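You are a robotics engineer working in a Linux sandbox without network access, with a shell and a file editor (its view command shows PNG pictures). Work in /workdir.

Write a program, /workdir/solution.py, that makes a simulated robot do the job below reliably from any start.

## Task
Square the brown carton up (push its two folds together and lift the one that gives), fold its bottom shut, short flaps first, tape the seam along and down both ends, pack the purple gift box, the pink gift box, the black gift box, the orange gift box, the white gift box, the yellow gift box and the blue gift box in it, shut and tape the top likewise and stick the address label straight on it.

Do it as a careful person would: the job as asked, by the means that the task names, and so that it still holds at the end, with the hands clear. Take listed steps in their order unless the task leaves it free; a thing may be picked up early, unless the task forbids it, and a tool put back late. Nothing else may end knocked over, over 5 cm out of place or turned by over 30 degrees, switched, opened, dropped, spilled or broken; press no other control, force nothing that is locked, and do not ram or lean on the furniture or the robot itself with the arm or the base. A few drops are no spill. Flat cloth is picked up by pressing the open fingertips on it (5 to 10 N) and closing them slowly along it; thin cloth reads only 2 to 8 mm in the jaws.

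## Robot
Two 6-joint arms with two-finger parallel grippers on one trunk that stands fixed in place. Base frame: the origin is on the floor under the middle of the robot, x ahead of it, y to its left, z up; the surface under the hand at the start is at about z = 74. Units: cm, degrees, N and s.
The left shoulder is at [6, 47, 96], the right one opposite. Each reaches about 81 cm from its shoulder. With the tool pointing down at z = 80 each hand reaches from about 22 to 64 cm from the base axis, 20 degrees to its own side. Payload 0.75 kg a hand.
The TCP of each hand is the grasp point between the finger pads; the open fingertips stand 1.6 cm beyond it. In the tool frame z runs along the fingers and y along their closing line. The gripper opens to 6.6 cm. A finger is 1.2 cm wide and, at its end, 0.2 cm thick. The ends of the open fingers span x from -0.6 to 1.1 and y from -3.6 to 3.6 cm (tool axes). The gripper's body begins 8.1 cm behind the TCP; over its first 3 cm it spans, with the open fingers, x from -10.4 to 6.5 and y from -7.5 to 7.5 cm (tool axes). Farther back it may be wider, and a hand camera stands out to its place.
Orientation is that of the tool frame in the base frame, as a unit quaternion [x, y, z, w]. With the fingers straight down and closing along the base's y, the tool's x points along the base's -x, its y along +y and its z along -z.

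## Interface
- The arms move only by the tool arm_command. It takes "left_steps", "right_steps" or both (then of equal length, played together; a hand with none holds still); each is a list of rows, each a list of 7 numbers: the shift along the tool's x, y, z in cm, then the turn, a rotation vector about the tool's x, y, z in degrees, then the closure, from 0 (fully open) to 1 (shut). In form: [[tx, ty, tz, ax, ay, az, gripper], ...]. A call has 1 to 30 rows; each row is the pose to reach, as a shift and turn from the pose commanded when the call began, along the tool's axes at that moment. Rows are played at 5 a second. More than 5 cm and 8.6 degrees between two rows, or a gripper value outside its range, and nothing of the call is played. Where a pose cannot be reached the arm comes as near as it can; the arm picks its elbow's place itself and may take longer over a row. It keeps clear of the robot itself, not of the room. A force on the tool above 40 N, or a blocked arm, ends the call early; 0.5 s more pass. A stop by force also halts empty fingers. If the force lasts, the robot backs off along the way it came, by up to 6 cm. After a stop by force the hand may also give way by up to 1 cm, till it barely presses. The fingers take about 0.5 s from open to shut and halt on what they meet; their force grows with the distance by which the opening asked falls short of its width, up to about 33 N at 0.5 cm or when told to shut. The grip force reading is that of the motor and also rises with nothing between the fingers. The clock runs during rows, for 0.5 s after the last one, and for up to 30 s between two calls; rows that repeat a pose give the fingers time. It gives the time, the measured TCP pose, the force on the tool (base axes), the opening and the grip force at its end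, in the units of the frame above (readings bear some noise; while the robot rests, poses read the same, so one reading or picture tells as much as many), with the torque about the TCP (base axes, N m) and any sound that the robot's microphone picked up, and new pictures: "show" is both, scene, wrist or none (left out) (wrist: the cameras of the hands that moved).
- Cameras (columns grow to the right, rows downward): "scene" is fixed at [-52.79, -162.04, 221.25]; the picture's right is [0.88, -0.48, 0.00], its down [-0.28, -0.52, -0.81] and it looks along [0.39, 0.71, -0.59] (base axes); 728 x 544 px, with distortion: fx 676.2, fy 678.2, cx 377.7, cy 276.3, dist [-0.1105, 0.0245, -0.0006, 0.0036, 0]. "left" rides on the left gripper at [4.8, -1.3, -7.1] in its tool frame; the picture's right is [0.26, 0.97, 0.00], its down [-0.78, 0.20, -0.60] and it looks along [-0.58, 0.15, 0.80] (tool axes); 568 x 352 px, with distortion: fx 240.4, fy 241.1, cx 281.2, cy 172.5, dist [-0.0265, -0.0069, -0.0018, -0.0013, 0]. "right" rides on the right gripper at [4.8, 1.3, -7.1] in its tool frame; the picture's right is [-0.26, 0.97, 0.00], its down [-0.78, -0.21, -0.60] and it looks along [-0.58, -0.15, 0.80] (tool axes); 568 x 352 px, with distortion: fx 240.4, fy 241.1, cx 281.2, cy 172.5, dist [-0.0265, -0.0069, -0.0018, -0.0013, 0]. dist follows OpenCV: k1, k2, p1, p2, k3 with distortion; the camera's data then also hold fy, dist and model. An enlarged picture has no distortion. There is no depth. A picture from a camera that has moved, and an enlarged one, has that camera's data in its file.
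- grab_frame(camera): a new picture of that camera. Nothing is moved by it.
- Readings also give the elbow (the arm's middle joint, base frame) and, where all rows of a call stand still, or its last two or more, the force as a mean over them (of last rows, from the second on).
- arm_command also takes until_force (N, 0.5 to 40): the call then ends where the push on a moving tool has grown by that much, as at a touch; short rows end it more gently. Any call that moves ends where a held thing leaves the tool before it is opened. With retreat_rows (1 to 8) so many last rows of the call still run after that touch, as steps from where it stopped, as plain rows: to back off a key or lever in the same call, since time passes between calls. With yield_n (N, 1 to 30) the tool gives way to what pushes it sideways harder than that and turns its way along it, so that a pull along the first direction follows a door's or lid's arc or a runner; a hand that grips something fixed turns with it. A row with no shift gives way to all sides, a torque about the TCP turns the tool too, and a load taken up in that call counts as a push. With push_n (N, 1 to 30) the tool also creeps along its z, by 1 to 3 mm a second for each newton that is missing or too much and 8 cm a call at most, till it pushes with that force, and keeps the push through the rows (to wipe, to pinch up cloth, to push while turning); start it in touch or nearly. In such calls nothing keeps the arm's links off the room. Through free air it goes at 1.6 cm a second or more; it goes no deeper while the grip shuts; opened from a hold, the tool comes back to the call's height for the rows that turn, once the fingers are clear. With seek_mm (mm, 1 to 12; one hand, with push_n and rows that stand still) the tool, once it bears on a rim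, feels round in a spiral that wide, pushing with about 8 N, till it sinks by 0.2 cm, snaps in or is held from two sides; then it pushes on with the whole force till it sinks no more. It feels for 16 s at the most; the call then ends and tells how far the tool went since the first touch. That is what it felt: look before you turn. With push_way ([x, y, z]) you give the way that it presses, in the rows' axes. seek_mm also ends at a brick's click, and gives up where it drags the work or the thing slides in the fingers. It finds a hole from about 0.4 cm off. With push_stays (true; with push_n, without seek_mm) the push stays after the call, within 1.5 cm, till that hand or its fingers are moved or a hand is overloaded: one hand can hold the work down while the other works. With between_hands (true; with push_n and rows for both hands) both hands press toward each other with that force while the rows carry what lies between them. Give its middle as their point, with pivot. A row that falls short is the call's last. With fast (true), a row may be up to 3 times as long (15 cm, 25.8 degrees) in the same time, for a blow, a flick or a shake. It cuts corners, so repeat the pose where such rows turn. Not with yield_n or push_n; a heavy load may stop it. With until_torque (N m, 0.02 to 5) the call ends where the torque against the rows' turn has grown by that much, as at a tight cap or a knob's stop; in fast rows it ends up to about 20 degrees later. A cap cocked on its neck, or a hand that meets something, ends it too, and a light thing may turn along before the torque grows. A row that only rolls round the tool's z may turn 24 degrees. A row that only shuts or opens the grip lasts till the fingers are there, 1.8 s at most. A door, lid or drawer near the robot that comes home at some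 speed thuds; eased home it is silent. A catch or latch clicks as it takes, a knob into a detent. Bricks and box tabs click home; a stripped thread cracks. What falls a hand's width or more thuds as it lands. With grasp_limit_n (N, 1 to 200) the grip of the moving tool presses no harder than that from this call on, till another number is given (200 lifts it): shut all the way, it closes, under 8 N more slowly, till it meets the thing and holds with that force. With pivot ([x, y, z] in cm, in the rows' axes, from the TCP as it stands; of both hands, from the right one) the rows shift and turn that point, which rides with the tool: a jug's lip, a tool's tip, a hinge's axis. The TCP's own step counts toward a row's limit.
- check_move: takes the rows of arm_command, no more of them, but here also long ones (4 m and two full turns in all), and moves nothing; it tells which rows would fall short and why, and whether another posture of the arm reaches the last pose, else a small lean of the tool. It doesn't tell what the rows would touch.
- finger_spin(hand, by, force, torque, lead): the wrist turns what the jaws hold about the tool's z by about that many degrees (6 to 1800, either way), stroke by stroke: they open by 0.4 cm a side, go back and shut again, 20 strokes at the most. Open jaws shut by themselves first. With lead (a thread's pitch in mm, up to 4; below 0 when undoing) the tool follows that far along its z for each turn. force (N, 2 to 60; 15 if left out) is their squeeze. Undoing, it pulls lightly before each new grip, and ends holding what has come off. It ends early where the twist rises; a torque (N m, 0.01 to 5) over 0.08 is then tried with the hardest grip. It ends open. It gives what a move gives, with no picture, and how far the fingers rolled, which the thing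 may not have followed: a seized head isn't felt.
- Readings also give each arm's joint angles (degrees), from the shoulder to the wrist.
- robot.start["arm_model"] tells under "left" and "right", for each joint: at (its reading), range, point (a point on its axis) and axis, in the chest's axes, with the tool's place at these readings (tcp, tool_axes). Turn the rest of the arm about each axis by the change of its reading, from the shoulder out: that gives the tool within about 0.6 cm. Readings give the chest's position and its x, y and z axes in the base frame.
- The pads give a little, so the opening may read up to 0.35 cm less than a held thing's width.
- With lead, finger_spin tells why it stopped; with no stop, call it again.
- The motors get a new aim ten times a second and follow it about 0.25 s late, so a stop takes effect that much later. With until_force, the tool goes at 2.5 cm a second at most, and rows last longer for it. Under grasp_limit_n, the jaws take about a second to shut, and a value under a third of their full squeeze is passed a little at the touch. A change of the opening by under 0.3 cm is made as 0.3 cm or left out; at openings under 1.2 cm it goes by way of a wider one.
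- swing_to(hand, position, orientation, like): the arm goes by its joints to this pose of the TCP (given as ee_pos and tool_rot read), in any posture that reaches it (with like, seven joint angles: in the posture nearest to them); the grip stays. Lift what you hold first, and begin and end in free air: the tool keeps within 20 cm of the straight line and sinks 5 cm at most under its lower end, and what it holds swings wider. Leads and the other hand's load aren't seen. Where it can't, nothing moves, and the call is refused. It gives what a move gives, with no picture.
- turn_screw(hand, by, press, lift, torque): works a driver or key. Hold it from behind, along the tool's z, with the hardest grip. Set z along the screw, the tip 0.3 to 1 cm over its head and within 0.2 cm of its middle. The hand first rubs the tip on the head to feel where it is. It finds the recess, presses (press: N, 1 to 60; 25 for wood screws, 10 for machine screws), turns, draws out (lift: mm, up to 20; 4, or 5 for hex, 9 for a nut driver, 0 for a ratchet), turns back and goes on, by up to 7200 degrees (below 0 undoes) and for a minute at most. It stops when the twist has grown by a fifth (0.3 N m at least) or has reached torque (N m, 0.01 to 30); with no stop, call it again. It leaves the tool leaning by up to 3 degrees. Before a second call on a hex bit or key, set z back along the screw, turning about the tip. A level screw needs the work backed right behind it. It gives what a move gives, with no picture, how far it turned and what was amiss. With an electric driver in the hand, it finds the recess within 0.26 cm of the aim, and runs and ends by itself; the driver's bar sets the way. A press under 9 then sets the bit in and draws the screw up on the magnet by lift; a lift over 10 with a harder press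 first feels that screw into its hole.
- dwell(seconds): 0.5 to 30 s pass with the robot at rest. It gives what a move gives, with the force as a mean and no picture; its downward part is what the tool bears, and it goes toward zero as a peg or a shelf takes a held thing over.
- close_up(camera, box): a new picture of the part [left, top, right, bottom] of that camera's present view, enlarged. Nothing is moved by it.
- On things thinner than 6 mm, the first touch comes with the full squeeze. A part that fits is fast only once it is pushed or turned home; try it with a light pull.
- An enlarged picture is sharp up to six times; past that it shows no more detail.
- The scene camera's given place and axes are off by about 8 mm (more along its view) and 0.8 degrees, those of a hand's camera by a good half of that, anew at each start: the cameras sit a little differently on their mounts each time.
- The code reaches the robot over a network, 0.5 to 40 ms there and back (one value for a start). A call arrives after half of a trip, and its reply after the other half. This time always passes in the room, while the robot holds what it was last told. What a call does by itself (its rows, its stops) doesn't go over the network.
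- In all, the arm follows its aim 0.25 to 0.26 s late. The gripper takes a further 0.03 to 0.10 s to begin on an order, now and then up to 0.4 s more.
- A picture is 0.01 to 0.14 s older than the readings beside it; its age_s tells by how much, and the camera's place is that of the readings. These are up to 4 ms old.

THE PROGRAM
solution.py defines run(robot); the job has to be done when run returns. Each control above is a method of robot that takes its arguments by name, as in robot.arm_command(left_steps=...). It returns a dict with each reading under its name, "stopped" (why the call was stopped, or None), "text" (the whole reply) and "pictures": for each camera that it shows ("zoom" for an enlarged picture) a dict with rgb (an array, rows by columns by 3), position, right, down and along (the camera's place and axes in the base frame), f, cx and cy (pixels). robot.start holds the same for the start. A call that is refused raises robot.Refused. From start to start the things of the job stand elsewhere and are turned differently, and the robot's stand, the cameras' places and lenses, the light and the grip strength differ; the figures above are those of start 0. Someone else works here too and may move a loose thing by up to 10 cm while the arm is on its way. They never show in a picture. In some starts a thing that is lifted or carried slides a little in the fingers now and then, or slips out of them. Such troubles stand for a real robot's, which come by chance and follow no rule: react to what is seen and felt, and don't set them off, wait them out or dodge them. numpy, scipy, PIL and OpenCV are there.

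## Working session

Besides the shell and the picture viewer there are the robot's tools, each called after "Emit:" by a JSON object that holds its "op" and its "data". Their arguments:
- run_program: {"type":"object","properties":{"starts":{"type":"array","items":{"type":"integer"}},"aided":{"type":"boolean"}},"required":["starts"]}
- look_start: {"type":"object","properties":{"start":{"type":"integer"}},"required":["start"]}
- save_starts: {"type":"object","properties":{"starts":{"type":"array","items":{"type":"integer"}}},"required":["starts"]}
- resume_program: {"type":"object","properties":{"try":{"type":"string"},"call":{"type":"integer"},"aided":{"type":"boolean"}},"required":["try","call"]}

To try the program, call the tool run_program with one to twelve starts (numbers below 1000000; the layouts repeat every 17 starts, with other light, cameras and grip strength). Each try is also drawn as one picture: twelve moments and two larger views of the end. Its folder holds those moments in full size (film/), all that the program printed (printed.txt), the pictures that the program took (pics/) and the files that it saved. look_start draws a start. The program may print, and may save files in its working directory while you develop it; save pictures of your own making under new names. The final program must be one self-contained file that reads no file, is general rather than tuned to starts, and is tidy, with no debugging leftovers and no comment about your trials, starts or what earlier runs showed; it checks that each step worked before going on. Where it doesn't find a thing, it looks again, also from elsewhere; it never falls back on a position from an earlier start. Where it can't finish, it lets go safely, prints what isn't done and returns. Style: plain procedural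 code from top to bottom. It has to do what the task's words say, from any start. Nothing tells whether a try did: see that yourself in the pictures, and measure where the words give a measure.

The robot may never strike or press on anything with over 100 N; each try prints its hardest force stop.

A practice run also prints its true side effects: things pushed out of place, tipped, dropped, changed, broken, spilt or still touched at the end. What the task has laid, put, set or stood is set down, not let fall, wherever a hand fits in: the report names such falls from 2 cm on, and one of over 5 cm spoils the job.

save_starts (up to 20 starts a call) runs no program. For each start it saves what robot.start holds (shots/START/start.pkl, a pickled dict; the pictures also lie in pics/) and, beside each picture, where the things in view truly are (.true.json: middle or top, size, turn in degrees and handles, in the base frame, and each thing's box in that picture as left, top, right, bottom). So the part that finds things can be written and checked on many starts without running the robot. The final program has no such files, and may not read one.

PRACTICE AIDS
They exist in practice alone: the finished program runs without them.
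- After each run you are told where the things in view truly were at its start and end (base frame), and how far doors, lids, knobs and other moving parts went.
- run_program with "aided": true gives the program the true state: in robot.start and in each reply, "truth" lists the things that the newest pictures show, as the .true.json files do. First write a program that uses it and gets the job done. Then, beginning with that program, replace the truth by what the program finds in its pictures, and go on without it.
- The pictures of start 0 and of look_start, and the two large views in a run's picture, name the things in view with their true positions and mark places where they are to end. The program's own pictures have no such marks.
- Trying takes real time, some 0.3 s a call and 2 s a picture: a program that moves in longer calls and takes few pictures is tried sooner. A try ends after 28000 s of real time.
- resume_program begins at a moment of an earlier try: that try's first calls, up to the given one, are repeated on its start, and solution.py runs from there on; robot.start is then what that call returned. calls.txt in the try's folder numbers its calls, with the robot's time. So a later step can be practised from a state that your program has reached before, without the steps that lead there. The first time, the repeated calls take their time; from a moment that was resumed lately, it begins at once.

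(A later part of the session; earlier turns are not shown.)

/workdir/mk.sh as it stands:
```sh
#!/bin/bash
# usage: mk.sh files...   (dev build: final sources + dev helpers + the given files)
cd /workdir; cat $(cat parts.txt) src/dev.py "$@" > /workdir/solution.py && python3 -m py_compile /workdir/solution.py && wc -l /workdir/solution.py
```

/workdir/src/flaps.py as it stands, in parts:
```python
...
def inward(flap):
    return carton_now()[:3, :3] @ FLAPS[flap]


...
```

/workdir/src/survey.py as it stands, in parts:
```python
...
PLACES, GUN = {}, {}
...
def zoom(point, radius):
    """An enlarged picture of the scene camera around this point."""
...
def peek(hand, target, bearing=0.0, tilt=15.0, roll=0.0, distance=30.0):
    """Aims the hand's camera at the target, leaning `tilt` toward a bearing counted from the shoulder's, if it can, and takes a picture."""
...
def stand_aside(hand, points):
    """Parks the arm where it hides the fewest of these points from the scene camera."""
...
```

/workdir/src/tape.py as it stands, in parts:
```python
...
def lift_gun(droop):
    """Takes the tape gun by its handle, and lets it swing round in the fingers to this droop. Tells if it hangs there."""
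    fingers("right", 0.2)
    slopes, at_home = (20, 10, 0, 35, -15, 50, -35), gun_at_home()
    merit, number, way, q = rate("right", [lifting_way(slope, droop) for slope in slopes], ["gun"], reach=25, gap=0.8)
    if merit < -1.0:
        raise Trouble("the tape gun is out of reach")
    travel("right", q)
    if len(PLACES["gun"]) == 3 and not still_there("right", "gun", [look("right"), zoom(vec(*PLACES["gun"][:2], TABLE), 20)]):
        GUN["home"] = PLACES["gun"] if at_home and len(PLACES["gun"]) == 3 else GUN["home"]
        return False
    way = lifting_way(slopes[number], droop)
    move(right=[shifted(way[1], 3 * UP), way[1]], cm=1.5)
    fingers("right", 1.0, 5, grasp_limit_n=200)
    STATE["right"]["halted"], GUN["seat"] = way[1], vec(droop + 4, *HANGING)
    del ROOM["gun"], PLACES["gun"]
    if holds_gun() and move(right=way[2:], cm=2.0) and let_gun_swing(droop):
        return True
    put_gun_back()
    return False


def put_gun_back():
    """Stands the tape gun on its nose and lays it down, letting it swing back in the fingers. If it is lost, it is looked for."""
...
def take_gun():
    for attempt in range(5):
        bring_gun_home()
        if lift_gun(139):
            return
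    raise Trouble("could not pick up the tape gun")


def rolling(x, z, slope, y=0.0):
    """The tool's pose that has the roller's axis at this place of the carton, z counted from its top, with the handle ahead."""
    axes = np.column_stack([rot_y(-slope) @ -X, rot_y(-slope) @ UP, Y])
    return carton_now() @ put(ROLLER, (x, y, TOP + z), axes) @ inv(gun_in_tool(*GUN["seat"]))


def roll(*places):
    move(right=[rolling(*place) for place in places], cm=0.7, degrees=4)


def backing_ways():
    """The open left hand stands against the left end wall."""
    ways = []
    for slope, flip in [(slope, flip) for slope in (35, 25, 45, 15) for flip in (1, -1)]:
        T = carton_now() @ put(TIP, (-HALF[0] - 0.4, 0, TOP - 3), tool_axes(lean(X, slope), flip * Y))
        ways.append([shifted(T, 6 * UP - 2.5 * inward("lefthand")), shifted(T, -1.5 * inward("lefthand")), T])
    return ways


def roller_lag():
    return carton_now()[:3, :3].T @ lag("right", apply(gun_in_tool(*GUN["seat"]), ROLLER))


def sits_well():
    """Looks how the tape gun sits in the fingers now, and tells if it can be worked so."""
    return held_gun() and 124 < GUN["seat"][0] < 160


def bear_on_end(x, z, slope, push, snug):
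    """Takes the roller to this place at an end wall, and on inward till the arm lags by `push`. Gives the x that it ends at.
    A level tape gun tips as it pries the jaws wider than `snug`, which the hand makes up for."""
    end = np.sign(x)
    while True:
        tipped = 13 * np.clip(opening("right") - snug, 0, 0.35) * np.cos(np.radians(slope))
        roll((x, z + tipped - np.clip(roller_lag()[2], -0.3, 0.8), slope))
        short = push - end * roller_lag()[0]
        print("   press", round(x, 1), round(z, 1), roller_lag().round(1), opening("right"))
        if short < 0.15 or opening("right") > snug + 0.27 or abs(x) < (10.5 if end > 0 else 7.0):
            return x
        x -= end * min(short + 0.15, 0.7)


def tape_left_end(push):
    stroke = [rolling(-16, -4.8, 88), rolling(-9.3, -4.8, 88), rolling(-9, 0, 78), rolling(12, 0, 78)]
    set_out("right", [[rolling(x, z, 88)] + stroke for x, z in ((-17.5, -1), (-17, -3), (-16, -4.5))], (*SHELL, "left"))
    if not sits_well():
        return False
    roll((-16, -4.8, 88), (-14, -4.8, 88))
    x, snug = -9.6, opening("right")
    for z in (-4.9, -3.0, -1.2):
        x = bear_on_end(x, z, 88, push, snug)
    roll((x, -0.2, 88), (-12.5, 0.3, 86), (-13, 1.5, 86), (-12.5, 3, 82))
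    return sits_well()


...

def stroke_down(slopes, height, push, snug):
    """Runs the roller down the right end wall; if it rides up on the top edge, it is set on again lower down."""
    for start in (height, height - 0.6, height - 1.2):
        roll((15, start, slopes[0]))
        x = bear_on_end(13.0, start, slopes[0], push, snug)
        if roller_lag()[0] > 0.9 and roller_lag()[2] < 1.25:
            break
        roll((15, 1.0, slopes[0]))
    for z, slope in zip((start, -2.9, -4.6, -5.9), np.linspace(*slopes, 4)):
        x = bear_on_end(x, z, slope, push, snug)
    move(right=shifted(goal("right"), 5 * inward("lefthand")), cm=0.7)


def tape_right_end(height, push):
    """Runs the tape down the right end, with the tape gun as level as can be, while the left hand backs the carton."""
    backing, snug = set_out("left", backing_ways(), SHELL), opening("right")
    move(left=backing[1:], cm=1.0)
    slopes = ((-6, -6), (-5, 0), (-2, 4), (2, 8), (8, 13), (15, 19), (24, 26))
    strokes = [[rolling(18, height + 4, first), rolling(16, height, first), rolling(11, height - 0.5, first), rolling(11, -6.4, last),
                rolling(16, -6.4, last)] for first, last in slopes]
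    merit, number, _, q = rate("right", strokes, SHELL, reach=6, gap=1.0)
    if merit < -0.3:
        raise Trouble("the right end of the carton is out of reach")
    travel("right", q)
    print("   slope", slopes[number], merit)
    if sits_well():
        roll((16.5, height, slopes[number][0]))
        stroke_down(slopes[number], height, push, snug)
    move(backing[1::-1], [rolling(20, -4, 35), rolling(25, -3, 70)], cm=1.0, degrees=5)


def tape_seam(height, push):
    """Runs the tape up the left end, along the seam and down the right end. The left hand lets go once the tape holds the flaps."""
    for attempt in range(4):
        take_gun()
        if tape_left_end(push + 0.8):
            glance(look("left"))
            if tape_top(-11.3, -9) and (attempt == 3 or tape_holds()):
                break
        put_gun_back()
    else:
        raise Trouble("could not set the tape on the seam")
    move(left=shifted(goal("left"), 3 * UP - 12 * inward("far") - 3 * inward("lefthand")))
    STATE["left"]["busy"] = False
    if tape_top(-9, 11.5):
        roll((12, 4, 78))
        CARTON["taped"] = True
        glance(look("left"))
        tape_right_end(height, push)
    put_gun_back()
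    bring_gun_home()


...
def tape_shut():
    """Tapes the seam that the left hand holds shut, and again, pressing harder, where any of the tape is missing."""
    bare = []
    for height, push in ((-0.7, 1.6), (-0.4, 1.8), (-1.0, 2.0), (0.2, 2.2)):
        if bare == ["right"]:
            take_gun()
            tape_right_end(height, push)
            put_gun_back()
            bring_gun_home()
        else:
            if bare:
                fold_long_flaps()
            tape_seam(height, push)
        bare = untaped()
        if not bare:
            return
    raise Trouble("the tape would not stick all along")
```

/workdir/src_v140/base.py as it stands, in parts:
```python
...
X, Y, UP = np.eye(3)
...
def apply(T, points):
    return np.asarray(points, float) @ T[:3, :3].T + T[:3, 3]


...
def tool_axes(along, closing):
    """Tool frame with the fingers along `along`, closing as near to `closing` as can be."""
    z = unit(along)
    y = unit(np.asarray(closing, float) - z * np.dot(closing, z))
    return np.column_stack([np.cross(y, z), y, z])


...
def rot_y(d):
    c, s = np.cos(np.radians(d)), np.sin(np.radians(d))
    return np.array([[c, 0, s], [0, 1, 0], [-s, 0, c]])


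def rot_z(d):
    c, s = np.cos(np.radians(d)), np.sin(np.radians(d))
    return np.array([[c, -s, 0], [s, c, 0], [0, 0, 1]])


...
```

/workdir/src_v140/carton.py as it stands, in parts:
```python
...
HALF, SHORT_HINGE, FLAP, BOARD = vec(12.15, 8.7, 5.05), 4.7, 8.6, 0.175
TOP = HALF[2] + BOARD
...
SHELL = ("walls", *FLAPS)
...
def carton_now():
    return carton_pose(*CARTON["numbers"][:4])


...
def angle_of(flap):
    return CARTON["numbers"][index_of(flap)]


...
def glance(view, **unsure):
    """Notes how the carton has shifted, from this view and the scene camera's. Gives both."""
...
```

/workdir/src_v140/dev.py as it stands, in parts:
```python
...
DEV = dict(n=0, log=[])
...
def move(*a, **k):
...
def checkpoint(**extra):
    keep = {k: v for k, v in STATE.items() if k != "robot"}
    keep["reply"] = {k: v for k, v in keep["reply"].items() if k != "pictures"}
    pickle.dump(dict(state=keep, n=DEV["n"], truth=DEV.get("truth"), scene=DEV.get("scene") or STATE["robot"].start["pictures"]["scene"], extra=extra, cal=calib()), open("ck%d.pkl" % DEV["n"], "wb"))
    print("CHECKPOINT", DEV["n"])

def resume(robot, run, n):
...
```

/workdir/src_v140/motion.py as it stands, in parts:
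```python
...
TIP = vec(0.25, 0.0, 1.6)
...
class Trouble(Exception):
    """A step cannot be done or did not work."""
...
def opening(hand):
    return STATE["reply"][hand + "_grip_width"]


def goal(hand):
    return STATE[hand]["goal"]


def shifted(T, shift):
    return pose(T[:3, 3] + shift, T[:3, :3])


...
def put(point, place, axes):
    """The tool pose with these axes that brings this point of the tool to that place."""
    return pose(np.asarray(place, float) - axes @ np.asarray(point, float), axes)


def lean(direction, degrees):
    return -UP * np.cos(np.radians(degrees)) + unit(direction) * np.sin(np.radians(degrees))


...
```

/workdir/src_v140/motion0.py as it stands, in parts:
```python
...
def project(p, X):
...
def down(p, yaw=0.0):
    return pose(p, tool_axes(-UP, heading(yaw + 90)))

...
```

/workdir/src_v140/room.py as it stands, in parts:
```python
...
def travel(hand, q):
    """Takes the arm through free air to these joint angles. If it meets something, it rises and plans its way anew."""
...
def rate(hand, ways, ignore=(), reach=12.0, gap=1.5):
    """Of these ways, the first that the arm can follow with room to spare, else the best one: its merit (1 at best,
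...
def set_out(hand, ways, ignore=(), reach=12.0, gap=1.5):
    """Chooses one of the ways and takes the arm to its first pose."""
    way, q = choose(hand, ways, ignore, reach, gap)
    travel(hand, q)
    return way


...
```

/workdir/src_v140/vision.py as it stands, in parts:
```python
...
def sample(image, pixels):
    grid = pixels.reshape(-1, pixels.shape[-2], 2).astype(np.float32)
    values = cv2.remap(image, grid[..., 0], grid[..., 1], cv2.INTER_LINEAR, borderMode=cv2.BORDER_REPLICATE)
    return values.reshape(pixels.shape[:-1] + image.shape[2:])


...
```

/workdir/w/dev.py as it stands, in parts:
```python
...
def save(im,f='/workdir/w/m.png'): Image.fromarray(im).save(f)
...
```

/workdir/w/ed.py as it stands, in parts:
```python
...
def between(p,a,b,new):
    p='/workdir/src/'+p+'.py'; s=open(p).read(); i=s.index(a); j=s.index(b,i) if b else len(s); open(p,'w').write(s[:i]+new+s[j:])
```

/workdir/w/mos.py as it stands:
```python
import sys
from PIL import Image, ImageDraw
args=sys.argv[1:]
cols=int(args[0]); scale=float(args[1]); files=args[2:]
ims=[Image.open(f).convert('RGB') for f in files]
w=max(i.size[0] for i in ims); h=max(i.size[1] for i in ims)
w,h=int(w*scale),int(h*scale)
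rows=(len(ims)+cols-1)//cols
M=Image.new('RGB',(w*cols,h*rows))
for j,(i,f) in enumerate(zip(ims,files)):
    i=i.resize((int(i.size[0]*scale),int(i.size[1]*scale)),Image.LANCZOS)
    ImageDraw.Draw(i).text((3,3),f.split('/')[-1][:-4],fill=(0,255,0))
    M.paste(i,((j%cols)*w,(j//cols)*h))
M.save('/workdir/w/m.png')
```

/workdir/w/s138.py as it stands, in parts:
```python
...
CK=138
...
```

View /workdir/w/m.png

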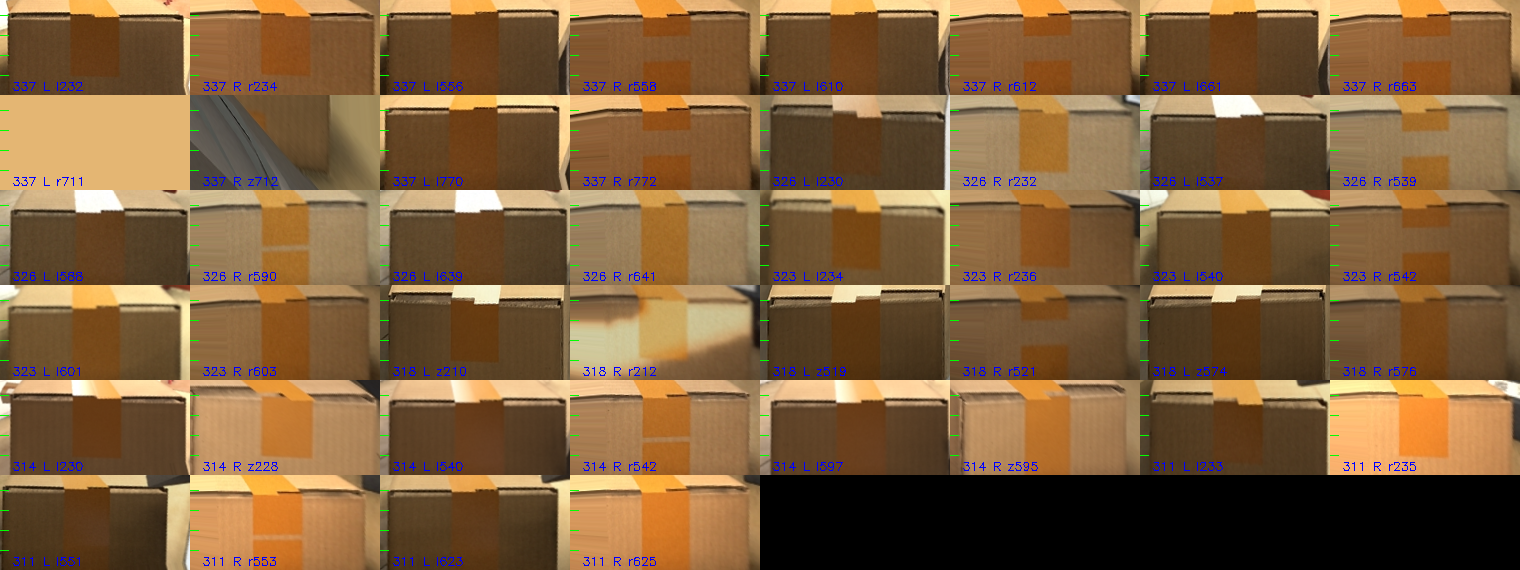

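```bash
cd /workdir; cat > w/strokes.py <<'EOF'
import sys,glob,re,numpy as np
rows=[]
for run in sys.argv[1:]:
  for d in sorted(glob.glob('/workdir/runs/%s_*'%run)):
    L=[re.sub(r'\s+',' ',l.replace('[ ','[')).strip() for l in open(d+'/printed.txt') if l.strip()]
    cur=None; phase='B'; place=None
    for l in L:
        if l.startswith('== 8'): phase='T'
        if l.startswith(('glance','inspect')): place=np.array([float(x) for x in l.split('[')[1].split()[:3]])
        if l.startswith('slope'): cur=dict(slope=l.split(')')[0][7:],gun=[],press=[],place=place)
        elif cur is not None and l.startswith('gun') and not cur['press']: cur['gun']=l.split('[')[1].split(']')[0]
        elif cur is not None and l.startswith('press'):
            v=[float(x) for x in re.findall(r'-?\d+\.?\d*',l)]; cur['press'].append(v)
        elif cur is not None and l.startswith('tape'):
            ok="'right': True" in l
            P=cur['press']
            if P:
                a,b=cur['place'],place; h=lambda t:np.array([np.cos(np.radians(t)),np.sin(np.radians(t))])
                e=b[:2]+12.3*h(b[2])-a[:2]-12.3*h(a[2]); dx,dy=e@h(a[2]),e@h(a[2]+90)
                f=lambda p:'%.1f %.1f|%.1f %.1f %.1f'%tuple(p[:5])
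                rows.append((phase,P[-1][3]-dy,'%s %s %s %s %s dx %.1f dy %.1f dyaw %.1f  rel %.1f  readx %.1f  %s'%(d[-12:],phase,'ok ' if ok else 'BAD',cur['slope'].ljust(7),cur['gun'].ljust(24),dx,dy,b[2]-a[2],P[-1][3]-dy,P[-1][0]+P[-1][2]-dx,f(P[-1]))))
            cur=None
for r in sorted(rows): print(r[2])
EOF
python3 w/strokes.py 135 138 140 141 > /tmp/st.txt; grep ' T ' /tmp/st.txt; grep ' B ' /tmp/st.txt | tail -8
```

```text
141_start337 T BAD -2, 4   144.7 1. 1.1 0.8 -1.4    dx 1.3 dy -0.3 dyaw -2.6  rel 0.7  readx 9.0  10.2 -5.9|0.1 0.4 2.9
138_start318 T ok  -2, 4   149.2 1. 1.3 0.7 -0.     dx 0.2 dy -0.2 dyaw -1.9  rel 1.1  readx 13.6  11.9 -5.9|1.9 0.9 0.5
135_start309 T ok  2, 8    140. 0.9 1.2 0.3 0.2     dx 0.3 dy -0.5 dyaw -1.6  rel 1.3  readx 13.3  12.0 -5.2|1.6 0.8 0.3
138_start315 T ok  -2, 4   140.9 1.2 1.2 0.3 0.2    dx 0.3 dy -0.6 dyaw -2.2  rel 1.3  readx 12.4  11.3 -5.9|1.4 0.7 -0.1
140_start319 T ok  8, 13   132.8 1. 1.3 0.4 -0.3    dx 0.3 dy -0.5 dyaw -1.8  rel 1.3  readx 12.1  11.2 -5.9|1.2 0.8 0.8
140_start323 T ok  2, 8    136.3 0.7 1.5 0.2 0.3    dx 0.2 dy -0.3 dyaw -2.6  rel 1.3  readx 12.8  11.3 -5.9|1.7 1.0 0.6
141_start332 T ok  -2, 4   143.4 1.3 1.8 0.5 0.8    dx 0.2 dy -0.5 dyaw -2.2  rel 1.3  readx 13.6  12.0 -5.9|1.8 0.8 0.3
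138_start316 T ok  2, 8    144.2 1. 1.3 -0.3 0.1    dx 0.4 dy -0.6 dyaw -2.0  rel 1.3  readx 13.6  12.4 -5.9|1.6 0.7 0.5
138_start319 T ok  2, 8    139.6 1.2 1.1 0.6 -0.6   dx 0.2 dy -0.5 dyaw -2.0  rel 1.4  readx 12.7  11.2 -5.9|1.7 0.9 0.2
135_start306 T BAD -2, 4   144.3 1.3 1.4 0.9 0.1    dx 0.6 dy -0.1 dyaw -0.2  rel 1.4  readx 13.4  12.3 -5.2|1.7 1.3 3.3
140_start320 T ok  -2, 4   141.8 1.1 1.3 0.5 0.1    dx 0.5 dy -0.5 dyaw -1.6  rel 1.4  readx 13.5  12.4 -5.9|1.6 0.9 0.4
141_start336 T ok  2, 8    142.5 1.1 1. 0.3 -0.1    dx 0.3 dy -0.7 dyaw -2.5  rel 1.5  readx 13.5  12.3 -5.9|1.5 0.8 0.4
140_start326 T ok  -2, 4   145.2 0.8 1.1 0. 0.1     dx 0.3 dy -0.4 dyaw -2.3  rel 1.5  readx 13.6  12.0 -5.9|1.9 1.1 0.6
140_start312 T ok  8, 13   132.4 0.9 1.3 0.3 -0.7   dx 0.1 dy -0.7 dyaw -2.8  rel 1.5  readx 11.3  10.1 -5.9|1.3 0.8 -0.3
140_start327 T ok  2, 8    136.3 0.9 1.2 0.3 0.4    dx 0.4 dy -0.5 dyaw -2.7  rel 1.5  readx 12.7  11.4 -5.9|1.7 1.0 0.3
141_start335 T ok  -2, 4   150.4 1. 1.3 -0.2 -0.    dx 0.2 dy -0.7 dyaw -2.5  rel 1.5  readx 13.6  12.0 -5.9|1.8 0.8 0.5
141_start339 T ok  -2, 4   144.5 1. 1.2 0.7 0.2     dx 0.2 dy -0.6 dyaw -2.1  rel 1.5  readx 13.6  12.3 -5.9|1.5 0.9 0.4
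141_start330 T ok  2, 8    138.7 1. 1.2 0.2 0.5     dx 0.2 dy -0.7 dyaw -2.6  rel 1.5  readx 13.3  12.0 -5.9|1.5 0.8 0.3
138_start311 T BAD 8, 13   137. 1.7 1.7 -0.1 -1.    dx 0.5 dy -1.0 dyaw -2.2  rel 1.6  readx 11.9  11.6 -5.9|0.8 0.6 0.7
135_start308 T ok  -2, 4   145.3 1.1 1.4 0.8 0.4    dx 0.3 dy -0.6 dyaw -2.1  rel 1.6  readx 13.4  12.0 -5.2|1.7 1.0 0.8
141_start333 T ok  2, 8    137.1 1.2 1.3 -0.2 -0.7  dx 0.2 dy -0.8 dyaw -1.8  rel 1.6  readx 12.5  11.6 -5.9|1.1 0.8 0.6
135_start301 T ok  -2, 4   148.2 1.5 1.6 0.6 0.1    dx 0.4 dy -0.9 dyaw -2.8  rel 1.6  readx 13.7  12.4 -5.2|1.7 0.7 0.5
140_start326 T BAD -2, 4   143.1 0.9 1.3 -0.1 -0.   dx 0.4 dy -0.7 dyaw -2.6  rel 1.6  readx 13.4  12.0 -5.9|1.8 0.9 0.3
138_start317 T ok  2, 8    136.3 1. 1.3 0.3 0.3     dx 0.3 dy -0.6 dyaw -2.4  rel 1.6  readx 12.9  11.6 -5.9|1.6 1.0 0.5
138_start311 T ok  8, 13   138.9 1.2 1.2 -1.4 -3.   dx 0.4 dy -1.0 dyaw -2.0  rel 1.7  readx 12.2  11.6 -5.9|1.0 0.7 0.3
138_start318 T BAD -2, 4   150.7 0.9 1.5 -0.5 -0.2  dx 0.4 dy -0.9 dyaw -2.3  rel 1.7  readx 13.8  12.5 -5.9|1.7 0.8 0.4
140_start321 T ok  2, 8    139.4 1.3 1.4 0.2 -0.4   dx 0.6 dy -0.9 dyaw -2.4  rel 1.7  readx 13.0  12.1 -5.9|1.5 0.8 0.3
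135_start302 T ok  2, 8    142.4 1.1 1.3 0.2 0.3    dx 0.6 dy -0.8 dyaw -1.9  rel 1.7  readx 13.3  12.3 -5.2|1.6 0.9 0.6
135_start306 T ok  -2, 4   142. 0.8 1.3 1.2 1.      dx 0.5 dy -0.8 dyaw -2.1  rel 1.7  readx 13.5  12.3 -5.2|1.7 0.9 0.8
138_start310 T ok  8, 13   139.7 1. 1.3 0.3 0.3     dx 0.5 dy -0.8 dyaw -2.4  rel 1.7  readx 12.8  11.7 -5.9|1.6 0.9 0.4
135_start300 T ok  -2, 4   145.5 1.5 1.7 -0.1 0.3   dx 0.6 dy -0.8 dyaw -2.1  rel 1.7  readx 13.5  12.5 -5.2|1.6 0.9 0.6
140_start324 T ok  8, 13   139.4 1.1 1.2 0.3 -0.1   dx 0.4 dy -0.9 dyaw -2.2  rel 1.7  readx 12.9  11.7 -5.9|1.6 0.8 0.2
140_start322 T ok  -2, 4   144.2 1. 1.3 1. 0.3      dx 0.5 dy -0.8 dyaw -2.0  rel 1.8  readx 13.6  12.4 -5.9|1.7 1.0 0.4
141_start337 T BAD -2, 4   143.9 1.3 1.6 0.7 -0.5   dx 0.4 dy -0.9 dyaw -3.2  rel 1.8  readx 13.7  12.4 -5.9|1.7 0.9 0.7
141_start338 T ok  2, 8    140.8 1.2 1.3 0. 0.1     dx 0.4 dy -1.0 dyaw -2.5  rel 1.8  readx 13.1  12.0 -5.9|1.5 0.8 0.3
135_start304 T ok  -2, 4   144.1 0.9 1.2 0. -0.1    dx 0.4 dy -1.0 dyaw -2.6  rel 1.8  readx 13.5  12.3 -5.2|1.6 0.8 0.7
140_start326 T BAD 2, 8    141.6 0.9 1.3 -0.3 0.2   dx 0.6 dy -1.0 dyaw -2.7  rel 1.8  readx 13.5  12.6 -5.9|1.5 0.8 0.4
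138_start313 T ok  2, 8    133.7 1.1 1.4 0.3 0.3    dx 0.6 dy -1.1 dyaw -2.6  rel 1.9  readx 12.6  11.6 -5.9|1.6 0.8 0.4
141_start331 T ok  -2, 4   141.8 1.1 1.4 -0.3 -0.3  dx 0.6 dy -1.0 dyaw -2.8  rel 1.9  readx 13.7  12.6 -5.9|1.7 0.9 0.5
140_start323 T BAD -2, 4   142.2 1.1 1.5 0.3 0.3    dx 0.3 dy -1.1 dyaw -2.3  rel 1.9  readx 13.5  12.3 -5.9|1.5 0.8 0.6
140_start325 T ok  2, 8    140.5 1.3 1.6 1.1 0.4    dx 0.5 dy -1.0 dyaw -2.6  rel 1.9  readx 12.3  11.1 -5.9|1.7 0.9 0.3
138_start314 T ok  -2, 4   144.3 1.1 1.3 -0.2 0.7   dx 0.5 dy -1.0 dyaw -2.7  rel 1.9  readx 13.4  12.0 -5.9|1.9 0.9 0.5
135_start305 T ok  -2, 4   142.6 1. 1.3 1. -0.      dx 0.6 dy -1.1 dyaw -2.8  rel 1.9  readx 13.6  12.5 -5.2|1.7 0.8 0.5
135_start303 T ok  -2, 4   138.9 1.2 1.3 0.7 0.9    dx 0.5 dy -1.2 dyaw -2.7  rel 2.0  readx 13.5  12.5 -5.2|1.5 0.8 0.6
138_start314 T BAD 2, 8    141.7 1.1 1.4 0. 0.4     dx 0.6 dy -1.2 dyaw -3.1  rel 2.0  readx 13.0  12.0 -5.9|1.6 0.8 0.3
141_start337 T BAD -2, 4   144. 0.6 1.2 0.6 0.4     dx -0.1 dy -0.7 dyaw -2.9  rel 2.0  readx 13.8  11.8 -5.9|1.9 1.3 0.5
135_start307 T ok  2, 8    138. 0.9 1.6 0.5 0.      dx 0.5 dy -1.1 dyaw -2.4  rel 2.0  readx 12.6  11.5 -5.2|1.6 0.9 0.5
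141_start337 T BAD -2, 4   140.2 0.8 1.2 0.7 0.4    dx 0.6 dy -1.2 dyaw -3.0  rel 2.2  readx 13.5  12.4 -5.9|1.7 1.0 0.4
138_start319 B ok  -6, -6  132.9 0.9 1.2 0. -0.9    dx 0.4 dy 0.5 dyaw 2.2  rel 0.4  readx 13.9  12.6 -5.9|1.7 0.9 1.1
135_start307 B ok  -6, -6  138.4 1. 1.5 0.5 -0.6    dx 0.3 dy 0.4 dyaw 1.9  rel 0.5  readx 13.5  12.3 -5.2|1.5 0.9 1.0
135_start308 B BAD -6, -6  141.1 1.1 1.3 0.8 0.2    dx 0.4 dy 0.2 dyaw 1.9  rel 0.6  readx 12.8  11.5 -5.2|1.7 0.8 2.4
141_start333 B ok  -6, -6  136.2 1.4 1.2 0.8 -3.6   dx 0.1 dy 0.5 dyaw 3.0  rel 0.6  readx 13.7  12.3 -5.9|1.5 1.1 1.0
138_start310 B ok  2, 8    139.3 1. 1.2 0.5 0.7     dx 0.4 dy 0.3 dyaw 2.1  rel 0.6  readx 13.1  12.0 -5.9|1.5 0.9 0.4
138_start315 B ok  -6, -6  137.7 0.8 1.2 0.4 0.2    dx 0.4 dy 0.4 dyaw 2.0  rel 0.6  readx 13.6  12.3 -5.9|1.7 1.0 1.0
135_start303 B ok  -6, -6  136.7 1.2 1.4 0.5 0.5    dx 0.1 dy 0.4 dyaw 2.0  rel 0.6  readx 13.7  12.3 -5.2|1.5 1.0 1.0
138_start311 B ok  -5, 0   133.6 1.4 1.2 0.4 -2.2   dx 0.3 dy 0.0 dyaw 2.0  rel 0.9  readx 13.4  12.0 -5.9|1.7 0.9 0.6
```

```bash
cd /workdir; cat > w/x1.py <<'EOF'

class Enough(Exception): pass
def trial(robot):
    global tape_right_end
    resume(robot, 141, 474)
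    def tape_right_end(*a):
        checkpoint(); raise Enough()
    try: tape_shut()
    except Enough: pass
EOF
./mk.sh w/x1.py
```

```text
2770 /workdir/solution.py
```

Emit:
{"op": "resume_program", "data": {"try": "141_start337", "call": 474}}

```text
start 337: the program ran to its end; ended at 827 s after 49 calls; force stops 0; side effects: order gun is still touched; picture: runs/142_start337/film.png
truly, at the start (base frame, cm): brown carton middle [45.9, 2.7, 74.2], turned -89.0 degrees; purple gift box middle [57.9, 40.5, 75.9], turned -136.0 degrees; brown carton inside top [41.4, 2.6, 82.8], turned -89.0 degrees; pink gift box middle [43.4, 30.6, 75.9], turned -79.0 degrees; black gift box middle [35.3, 38.9, 75.9], turned 1.0 degrees; orange gift box middle [43.5, 44.0, 75.9], turned 94.0 degrees; white gift box middle [33.0, -46.1, 75.9], turned 173.0 degrees; yellow gift box middle [46.2, -47.7, 75.9], turned 86.0 degrees; blue gift box middle [57.9, -45.5, 75.9], turned 121.0 degrees; address label middle [62.5, 25.3, 81.5], turned -79.0 degrees; brown carton back bottom flap middle [36.8, -14.4, 75.2], turned to 0.0 degrees (shut 90.0, open 0.0); brown carton right bottom flap middle [37.2, -18.0, 74.5], turned to -0.0 degrees (shut 90.0, open 0.0); brown carton front bottom flap middle [36.5, 2.5, 74.2], turned to 0.0 degrees (shut 90.0, open 0.0); brown carton back wall middle [46.2, -14.3, 75.2], turned to 178.0 degrees (shut 90.0, open 0.0); brown carton left bottom flap middle [36.9, 6.1, 74.9], turned to 0.0 degrees (shut 90.0, open 0.0); brown carton right wall middle [46.2, -17.8, 74.5], turned to 2.0 degrees (shut 90.0, open 0.0)
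truly, at the end (base frame, cm): brown carton middle [42.8, 2.4, 79.2], turned -51.0 degrees; address label middle [62.5, 25.3, 81.5], turned -79.0 degrees; brown carton front top flap middle [39.4, -0.3, 84.3], turned to 90.2 degrees (shut 90.0, open 0.0); red tape gun middle [42.5, -10.9, 103.2], turned 131.0 degrees; brown carton right top flap middle [41.1, -9.6, 83.0], turned to 102.0 degrees (shut 90.0, open 0.0); brown carton left top flap middle [31.4, 2.9, 83.9], turned to 90.0 degrees (shut 90.0, open 0.0); brown carton back top flap middle [33.0, -6.3, 84.3], turned to 90.3 degrees (shut 90.0, open 0.0); brown carton right wall middle [43.8, -12.8, 79.2], turned to 87.8 degrees (shut 90.0, open 0.0); brown carton left wall middle [28.6, 6.2, 79.2], turned to 87.8 degrees (shut 90.0, open 0.0); brown carton back bottom flap middle [33.0, -6.3, 74.2], turned to 90.0 degrees (shut 90.0, open 0.0); brown carton back wall middle [29.7, -9.0, 79.2], turned to 92.2 degrees (shut 90.0, open 0.0); label feeder middle [65.1, 25.8, 77.7], turned -79.0 degrees; leaflet middle [79.0, -8.3, 87.3], turned -94.0 degrees
truly, parts that move: brown carton back bottom flap turns from 90 (shut) to 0 (open) degrees: 0 at the start, -4.4 to 90.6 on the way, 90 at the end; brown carton right bottom flap turns from 90 (shut) to 0 (open) degrees: -0 at the start, -0 to 163.2 on the way, 89.7 at the end; brown carton front bottom flap turns from 90 (shut) to 0 (open) degrees: 0 at the start, -1.5 to 90.6 on the way, 90 at the end; brown carton back wall turns from 90 (shut) to 0 (open) degrees: 178 at the start, 45 to 178 on the way, 92.2 at the end; brown carton left bottom flap turns from 90 (shut) to 0 (open) degrees: 0 at the start, 0 to 162.5 on the way, 89.7 at the end; brown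 carton right wall turns from 90 (shut) to 0 (open) degrees: 2 at the start, 2 to 135 on the way, 87.8 at the end; brown carton left wall turns from 90 (shut) to 0 (open) degrees: 2 at the start, 2 to 135 on the way, 87.8 at the end; brown carton left top flap turns from 90 (shut) to 0 (open) degrees: 0 at the start, 0 to 100.1 on the way, 90 at the end
```

```bash
cd /workdir; grep CHECK runs/142_start337/printed.txt; cat > w/e142.py <<'EOF'
import sys; sys.path.insert(0,'/workdir/w'); from ed import *
sub('tape','''    axes = np.column_stack([rot_y(-slope) @ -X, rot_y(-slope) @ UP, Y])
''','''    axes = rot_z(-angle_of("shear")) @ np.column_stack([rot_y(-slope) @ -X, rot_y(-slope) @ UP, Y])
''')
sub('tape','''put(TIP, (-HALF[0] - 0.4, 0, TOP - 3), tool_axes(lean(X, slope), flip * Y))''','''put(TIP, (-HALF[0] - 0.4, 0, TOP - 3), rot_z(-angle_of("shear")) @ tool_axes(lean(X, slope), flip * Y))''')
sub('tape','''def bear_on_end(x, z, slope, push, snug):''','''def bear_on_end(x, z, slope, y, push, snug):''')
sub('tape','''        roll((x, z + tipped - np.clip(roller_lag()[2], -0.3, 0.8), slope))''','''        roll((x, z + tipped - np.clip(roller_lag()[2], -0.3, 0.8), slope, y))''')
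sub('tape','''bear_on_end(x, z, 88, push, snug)''','''bear_on_end(x, z, 88, 0.0, push, snug)''')
between('tape','def stroke_down(','def tape_seam(','''def stroke_down(slopes, height, side, push, snug):
    """Runs the roller down the right end wall; if it rides up on the top edge, it is set on again lower down."""
    for start in (height, height - 0.6, height - 1.2):
        roll((15, start, slopes[0], side))
        x = bear_on_end(13.0, start, slopes[0], side, push, snug)
        if roller_lag()[0] > 0.9 and roller_lag()[2] < 1.25:
            break
        roll((15, 1.0, slopes[0], side))
    for z, slope in zip((start, -2.9, -4.6, -5.9), np.linspace(*slopes, 4)):
        x = bear_on_end(x, z, slope, side, push, snug)
    move(right=shifted(goal("right"), 5 * inward("lefthand")), cm=0.7)


def tape_right_end(height, side, push):
    """Runs the tape down the right end, with the tape gun as level as can be, while the left hand backs the carton."""
    backing, snug = set_out("left", backing_ways(), SHELL), opening("right")
    move(left=backing[1:], cm=1.0)
    slopes = ((-6, -6), (-5, 0), (-2, 4), (2, 8), (8, 13), (15, 19), (24, 26))
    strokes = [[rolling(*place, side) for place in ((18, height + 4, first), (16, height, first), (11, height - 0.5, first), (11, -6.4, last), (16, -6.4, last))]
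               for first, last in slopes]
    merit, number, _, q = rate("right", strokes, SHELL, reach=6, gap=1.0)
    if merit < -0.3:
        raise Trouble("the right end of the carton is out of reach")
    travel("right", q)
    print("   slope", slopes[number], merit)
    if sits_well():
        roll((16.5, height, slopes[number][0], side))
        stroke_down(slopes[number], height, side, push, snug)
    move(backing[1::-1], [rolling(20, -4, 35), rolling(25, -3, 70)], cm=1.0, degrees=5)


''')
sub('tape','def tape_seam(height, push):','def tape_seam(height, side, push):')
sub('tape','tape_right_end(height, push)','tape_right_end(height, side, push)')
sub('tape','tape_seam(height, push)','tape_seam(height, side, push)')
sub('tape','for height, push in ((-0.7, 1.6), (-0.4, 1.8), (-1.0, 2.0), (0.2, 2.2)):','for height, side, push in ((-0.7, -0.9, 1.6), (-1.0, -1.7, 1.8), (-0.5, 0.0, 2.0), (-1.0, -0.9, 2.2)):')
EOF
python3 w/e142.py; cat > w/x2.py <<'EOF'

def wall_shot(tag):
    C = carton_now(); P = apply(C, [(12.5, y, z) for y in (-4, 0, 4) for z in (-4, 0, 5)])
    move(right=[rolling(27, 6, 75), rolling(22, 14, 80, 8)])
    stand_aside("right", P)
    v = zoom(apply(C, (12.3, 0, 1)), 9)
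    glance(peek("left", C[:3, 3], 0, 35, distance=36))
    yy, zz = np.meshgrid(np.arange(-9.5, 9.5, 0.1), np.arange(1.5, -11, -0.1))
    P = apply(carton_now(), np.stack([np.full(yy.shape, HALF[0] + 0.18), yy, TOP + zz], -1).reshape(-1, 3))
    im = np.ascontiguousarray(sample(v["rgb"], project(v, P).reshape(*yy.shape, 2)))
    cv2.putText(im, tag, (3, 12), 0, 0.4, (0, 0, 255), 1)
    Image.fromarray(im).resize((380, 250)).save("wall%03d.png" % DEV["n"])

def trial(robot):
    resume(robot, 142, CK)
    for side in SIDES:
        print("SIDE", side)
        tape_right_end(-0.7, side, 1.6)
        wall_shot(str(side))
EOF
echo 'CK=523; SIDES=(1.5,-4.5,0.7,-3.5,0,-0.9)' > w/p.py; ./mk.sh w/x2.py w/p.py
```

```text
CHECKPOINT 523
2781 /workdir/solution.py
```

Emit:
{"op": "resume_program", "data": {"try": "142_start337", "call": 523}}

```text
start 337: the program ran to its end; ended at 892 s after 47 calls; force stops 0; side effects: none; picture: runs/143_start337/film.png
truly, at the start (base frame, cm): brown carton middle [45.9, 2.7, 74.2], turned -89.0 degrees; purple gift box middle [57.9, 40.5, 75.9], turned -136.0 degrees; brown carton inside top [41.4, 2.6, 82.8], turned -89.0 degrees; pink gift box middle [43.4, 30.6, 75.9], turned -79.0 degrees; black gift box middle [35.3, 38.9, 75.9], turned 1.0 degrees; orange gift box middle [43.5, 44.0, 75.9], turned 94.0 degrees; white gift box middle [33.0, -46.1, 75.9], turned 173.0 degrees; yellow gift box middle [46.2, -47.7, 75.9], turned 86.0 degrees; blue gift box middle [57.9, -45.5, 75.9], turned 121.0 degrees; address label middle [62.5, 25.3, 81.5], turned -79.0 degrees; brown carton back bottom flap middle [36.8, -14.4, 75.2], turned to 0.0 degrees (shut 90.0, open 0.0); brown carton right bottom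 flap middle [37.2, -18.0, 74.5], turned to -0.0 degrees (shut 90.0, open 0.0); brown carton front bottom flap middle [36.5, 2.5, 74.2], turned to 0.0 degrees (shut 90.0, open 0.0); brown carton back wall middle [46.2, -14.3, 75.2], turned to 178.0 degrees (shut 90.0, open 0.0); brown carton left bottom flap middle [36.9, 6.1, 74.9], turned to 0.0 degrees (shut 90.0, open 0.0); brown carton right wall middle [46.2, -17.8, 74.5], turned to 2.0 degrees (shut 90.0, open 0.0)
truly, at the end (base frame, cm): brown carton middle [43.3, 1.6, 79.2], turned -52.0 degrees; address label middle [62.5, 25.3, 81.5], turned -79.0 degrees; brown carton left top flap middle [31.9, 2.3, 83.9], turned to 89.9 degrees (shut 90.0, open 0.0); brown carton left wall middle [29.1, 5.6, 79.2], turned to 87.7 degrees (shut 90.0, open 0.0); brown carton front top flap middle [39.9, -1.0, 84.3], turned to 90.2 degrees (shut 90.0, open 0.0); red tape gun middle [47.3, -33.3, 76.9], turned -3.0 degrees; red spring middle [36.7, -62.0, 75.0], turned -90.0 degrees; tall bronze bearing middle [46.2, -62.0, 75.3], turned -90.0 degrees; red spring middle [36.7, -67.2, 75.0], turned -20.0 degrees; brown carton back top flap middle [33.4, -6.9, 84.3], turned to 90.2 degrees (shut 90.0, open 0.0); label feeder middle [65.1, 25.8, 77.7], turned -79.0 degrees; brown carton right top flap middle [41.4, -10.3, 83.0], turned to 101.9 degrees (shut 90.0, open 0.0); brown carton right wall middle [44.1, -13.6, 79.2], turned to 87.7 degrees (shut 90.0, open 0.0); brown carton back wall middle [30.0, -9.6, 79.2], turned to 92.3 degrees (shut 90.0, open 0.0); low brass bearing middle [46.2, -68.0, 74.8], turned -87.0 degrees; red spring middle [36.7, -72.4, 75.0], turned 50.0 degrees
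truly, parts that move: brown carton back bottom flap turns from 90 (shut) to 0 (open) degrees: 0 at the start, 0 to 90 on the way, 90 at the end; brown carton right bottom flap turns from 90 (shut) to 0 (open) degrees: -0 at the start, -0 to -0 on the way, -0 at the end; brown carton front bottom flap turns from 90 (shut) to 0 (open) degrees: 0 at the start, 0 to 0 on the way, 0 at the end; brown carton back wall turns from 90 (shut) to 0 (open) degrees: 178 at the start, 92.2 to 178 on the way, 92.3 at the end; brown carton left bottom flap turns from 90 (shut) to 0 (open) degrees: 0 at the start, 0 to 0 on the way, 0 at the end; brown carton right wall turns from 90 (shut) to 0 (open) degrees: 2 at the start, 2 to 87.8 on the way, 87.7 at the end; brown carton right top flap turns from 90 (shut) to 0 (open) degrees: 102 at the start, 101.9 to 102 on the way, 101.9 at the end; brown carton front top flap turns from 90 (shut) to 0 (open) degrees: 89.1 at the start, 89.1 to 90.2 on the way, 90.2 at the end
```

```bash
cd /workdir; grep -v '^ *$' runs/143_start337/printed.txt | sed 's/  */ /g' | cut -c1-200; ls runs/143_start337/wall*
```

```text
SIDE 1.5
 slope (2, 8) 0.966486714612224
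gun [142. 1. 1.5 0.5 0.5] 0.3 0.66
 press 13.0 -0.7 [1. 0.6 0.4] 2.17
 press 12.3 -0.7 [1.7 0.8 0.5] 2.17
 press 12.3 -0.7 [1.7 0.9 0.6] 2.17
 press 12.3 -2.9 [1.7 0.9 0.5] 2.18
 press 12.3 -4.6 [1.6 0.8 0.6] 2.18
 press 12.3 -5.9 [1.4 0.8 0.6] 2.2
 press 12.0 -5.9 [1.6 1. 0.2] 2.24
glance [ 36.4 -3.4 -51.6 -2.5 88.6 87.8 97.9 102.5] 0.57
SIDE -4.5
 slope (2, 8) 0.9758310940951604
gun [144.6 0.3 1.2 0.3 0.3] 0.5 0.16
gun [118.8 0.9 1.7 1.1 0.3] 0.3 0.75
TROUBLE 555 the right hand cannot reach [ 54. -20. 118.] ['wall_shot', 'move', 'move', 'plan_rows', 'next_row']
CHECKPOINT 555
gun [120.2 0.8 1.2 0. -0.1] 2.6 1.0
runs/143_start337/wall548.png
```

View /workdir/runs/143_start337/wall548.png

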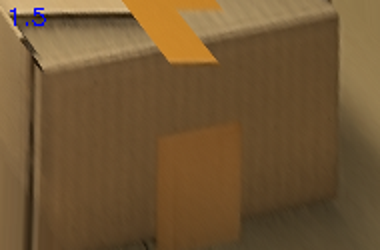

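```bash
cd /workdir; python3 - <<'EOF'
s=open('w/x2.py').read()
s=s.replace('''    move(right=[rolling(27, 6, 75), rolling(22, 14, 80, 8)])
''','''    put_gun_back()
''').replace('''        print("SIDE", side)
''','''        print("SIDE", side)
        if "gun" in PLACES: take_gun()
''')
open('w/x2.py','w').write(s)
EOF
echo 'CK=523; SIDES=(-3.6,-2.7,-0.9)' > w/p.py; ./mk.sh w/x2.py w/p.py
```

```text
2782 /workdir/solution.py
```

Emit:
{"op": "resume_program", "data": {"try": "142_start337", "call": 523}}

```text
start 337: the program ran to its end; ended at 991 s after 126 calls; force stops 0; side effects: none; picture: runs/144_start337/film.png
truly, at the start (base frame, cm): brown carton middle [45.9, 2.7, 74.2], turned -89.0 degrees; purple gift box middle [57.9, 40.5, 75.9], turned -136.0 degrees; brown carton inside top [41.4, 2.6, 82.8], turned -89.0 degrees; pink gift box middle [43.4, 30.6, 75.9], turned -79.0 degrees; black gift box middle [35.3, 38.9, 75.9], turned 1.0 degrees; orange gift box middle [43.5, 44.0, 75.9], turned 94.0 degrees; white gift box middle [33.0, -46.1, 75.9], turned 173.0 degrees; yellow gift box middle [46.2, -47.7, 75.9], turned 86.0 degrees; blue gift box middle [57.9, -45.5, 75.9], turned 121.0 degrees; address label middle [62.5, 25.3, 81.5], turned -79.0 degrees; brown carton back bottom flap middle [36.8, -14.4, 75.2], turned to 0.0 degrees (shut 90.0, open 0.0); brown carton right bottom flap middle [37.2, -18.0, 74.5], turned to -0.0 degrees (shut 90.0, open 0.0); brown carton front bottom flap middle [36.5, 2.5, 74.2], turned to 0.0 degrees (shut 90.0, open 0.0); brown carton back wall middle [46.2, -14.3, 75.2], turned to 178.0 degrees (shut 90.0, open 0.0); brown carton left bottom flap middle [36.9, 6.1, 74.9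], turned to 0.0 degrees (shut 90.0, open 0.0); brown carton right wall middle [46.2, -17.8, 74.5], turned to 2.0 degrees (shut 90.0, open 0.0)
truly, at the end (base frame, cm): brown carton middle [43.6, 1.0, 79.2], turned -55.0 degrees; address label middle [62.5, 25.3, 81.5], turned -79.0 degrees; brown carton left top flap middle [32.3, 2.4, 83.9], turned to 89.9 degrees (shut 90.0, open 0.0); brown carton left wall middle [29.7, 5.8, 79.2], turned to 87.7 degrees (shut 90.0, open 0.0); brown carton right top flap middle [41.0, -10.8, 83.0], turned to 101.8 degrees (shut 90.0, open 0.0); brown carton front top flap middle [40.0, -1.4, 84.3], turned to 90.1 degrees (shut 90.0, open 0.0); brown carton back top flap middle [33.2, -6.9, 84.3], turned to 90.1 degrees (shut 90.0, open 0.0); brown carton right wall middle [43.5, -14.2, 79.2], turned to 87.7 degrees (shut 90.0, open 0.0); brown carton back wall middle [29.6, -9.4, 79.3], turned to 92.3 degrees (shut 90.0, open 0.0); red tape gun middle [46.8, -33.2, 76.9], turned -3.0 degrees; red spring middle [36.7, -62.0, 75.0], turned -90.0 degrees
truly, parts that move: brown carton back bottom flap turns from 90 (shut) to 0 (open) degrees: 0 at the start, 0 to 90 on the way, 90 at the end; brown carton right bottom flap turns from 90 (shut) to 0 (open) degrees: -0 at the start, -0 to 89.7 on the way, 89.7 at the end; brown carton front bottom flap turns from 90 (shut) to 0 (open) degrees: 0 at the start, 0 to 0 on the way, 0 at the end; brown carton back wall turns from 90 (shut) to 0 (open) degrees: 178 at the start, 92.2 to 178 on the way, 92.3 at the end; brown carton left bottom flap turns from 90 (shut) to 0 (open) degrees: 0 at the start, 0 to 89.7 on the way, 89.7 at the end; brown carton right wall turns from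 90 (shut) to 0 (open) degrees: 2 at the start, 2 to 87.8 on the way, 87.7 at the end; brown carton front top flap turns from 90 (shut) to 0 (open) degrees: 90.2 at the start, 90.1 to 90.2 on the way, 90.1 at the end; brown carton right top flap turns from 90 (shut) to 0 (open) degrees: 102 at the start, 101.8 to 102 on the way, 101.8 at the end
```

```bash
cd /workdir; grep -v '^ *$' runs/144_start337/printed.txt | sed 's/  */ /g' | cut -c1-200; python3 w/mos.py 3 1 runs/144_start337/wall*.png
```

```text
SIDE -3.6
 slope (-2, 4) 0.9673892318489102
gun [141.7 1.1 1.4 0.6 0.5] 0.3 0.71
 press 13.0 -0.7 [1.2 0.8 0.6] 2.17
 press 12.4 -0.7 [1.7 1. 0.7] 2.17
 press 12.4 -0.7 [1.7 1. 0.9] 2.17
 press 12.4 -2.9 [1.7 1. 0.8] 2.17
 press 12.4 -4.6 [1.7 1.2 0.8] 2.17
 press 12.4 -5.9 [1.6 1. 0.6] 2.18
gun [141.5 1.1 1.3 0.4 -1.4] 0.4 0.8
glance [ 36.4 -3.5 -52.4 -2. 86.1 87.4 97.7 102.3] 0.58
SIDE -2.7
gun [145.1 0.8 1.5 0.1 0.5] 0.2 0.73
 slope (-2, 4) 0.9630723517739758
gun [145. 0.7 1.2 0.6 0.1] 0.2 0.59
 press 13.0 -0.7 [1.1 0.7 0.6] 2.17
 press 12.3 -0.7 [1.6 1. 0.8] 2.17
 press 12.3 -0.7 [1.6 1. 0.9] 2.17
 press 12.3 -2.9 [1.6 1. 0.6] 2.17
 press 12.3 -4.6 [1.5 1. 0.7] 2.17
 press 12.3 -5.9 [1.5 0.9 0.3] 2.18
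gun [145. 1. 1.4 -0.1 -1.8] 0.6 0.69
glance [ 36.5 -3.8 -54. -1.8 85.7 87.4 97.8 102.5] 0.58
SIDE -0.9
gun [138.4 0.7 1.3 0.1 0.5] 0.2 0.72
 slope (-2, 4) 0.9609747247914504
gun [138.6 0.7 1.1 0.6 0.4] 0.2 0.68
 press 13.0 -0.7 [0.9 0.5 0.3] 2.17
 press 12.3 -0.7 [1.4 0.8 0.6] 2.17
 press 12.0 -0.7 [1.7 1. 0.8] 2.17
 press 12.0 -0.7 [1.7 1. 0.8] 2.17
 press 12.0 -2.9 [1.7 0.9 0.7] 2.17
 press 12.0 -4.6 [1.6 1. 0.9] 2.17
 press 12.0 -5.9 [1.5 1. 0.6] 2.18
gun [138.6 0.7 1.3 0. -0. ] 0.6 0.6
glance [ 36.5 -3.9 -55.7 -1.7 86. 87.9 97.9 102.7] 0.6
```

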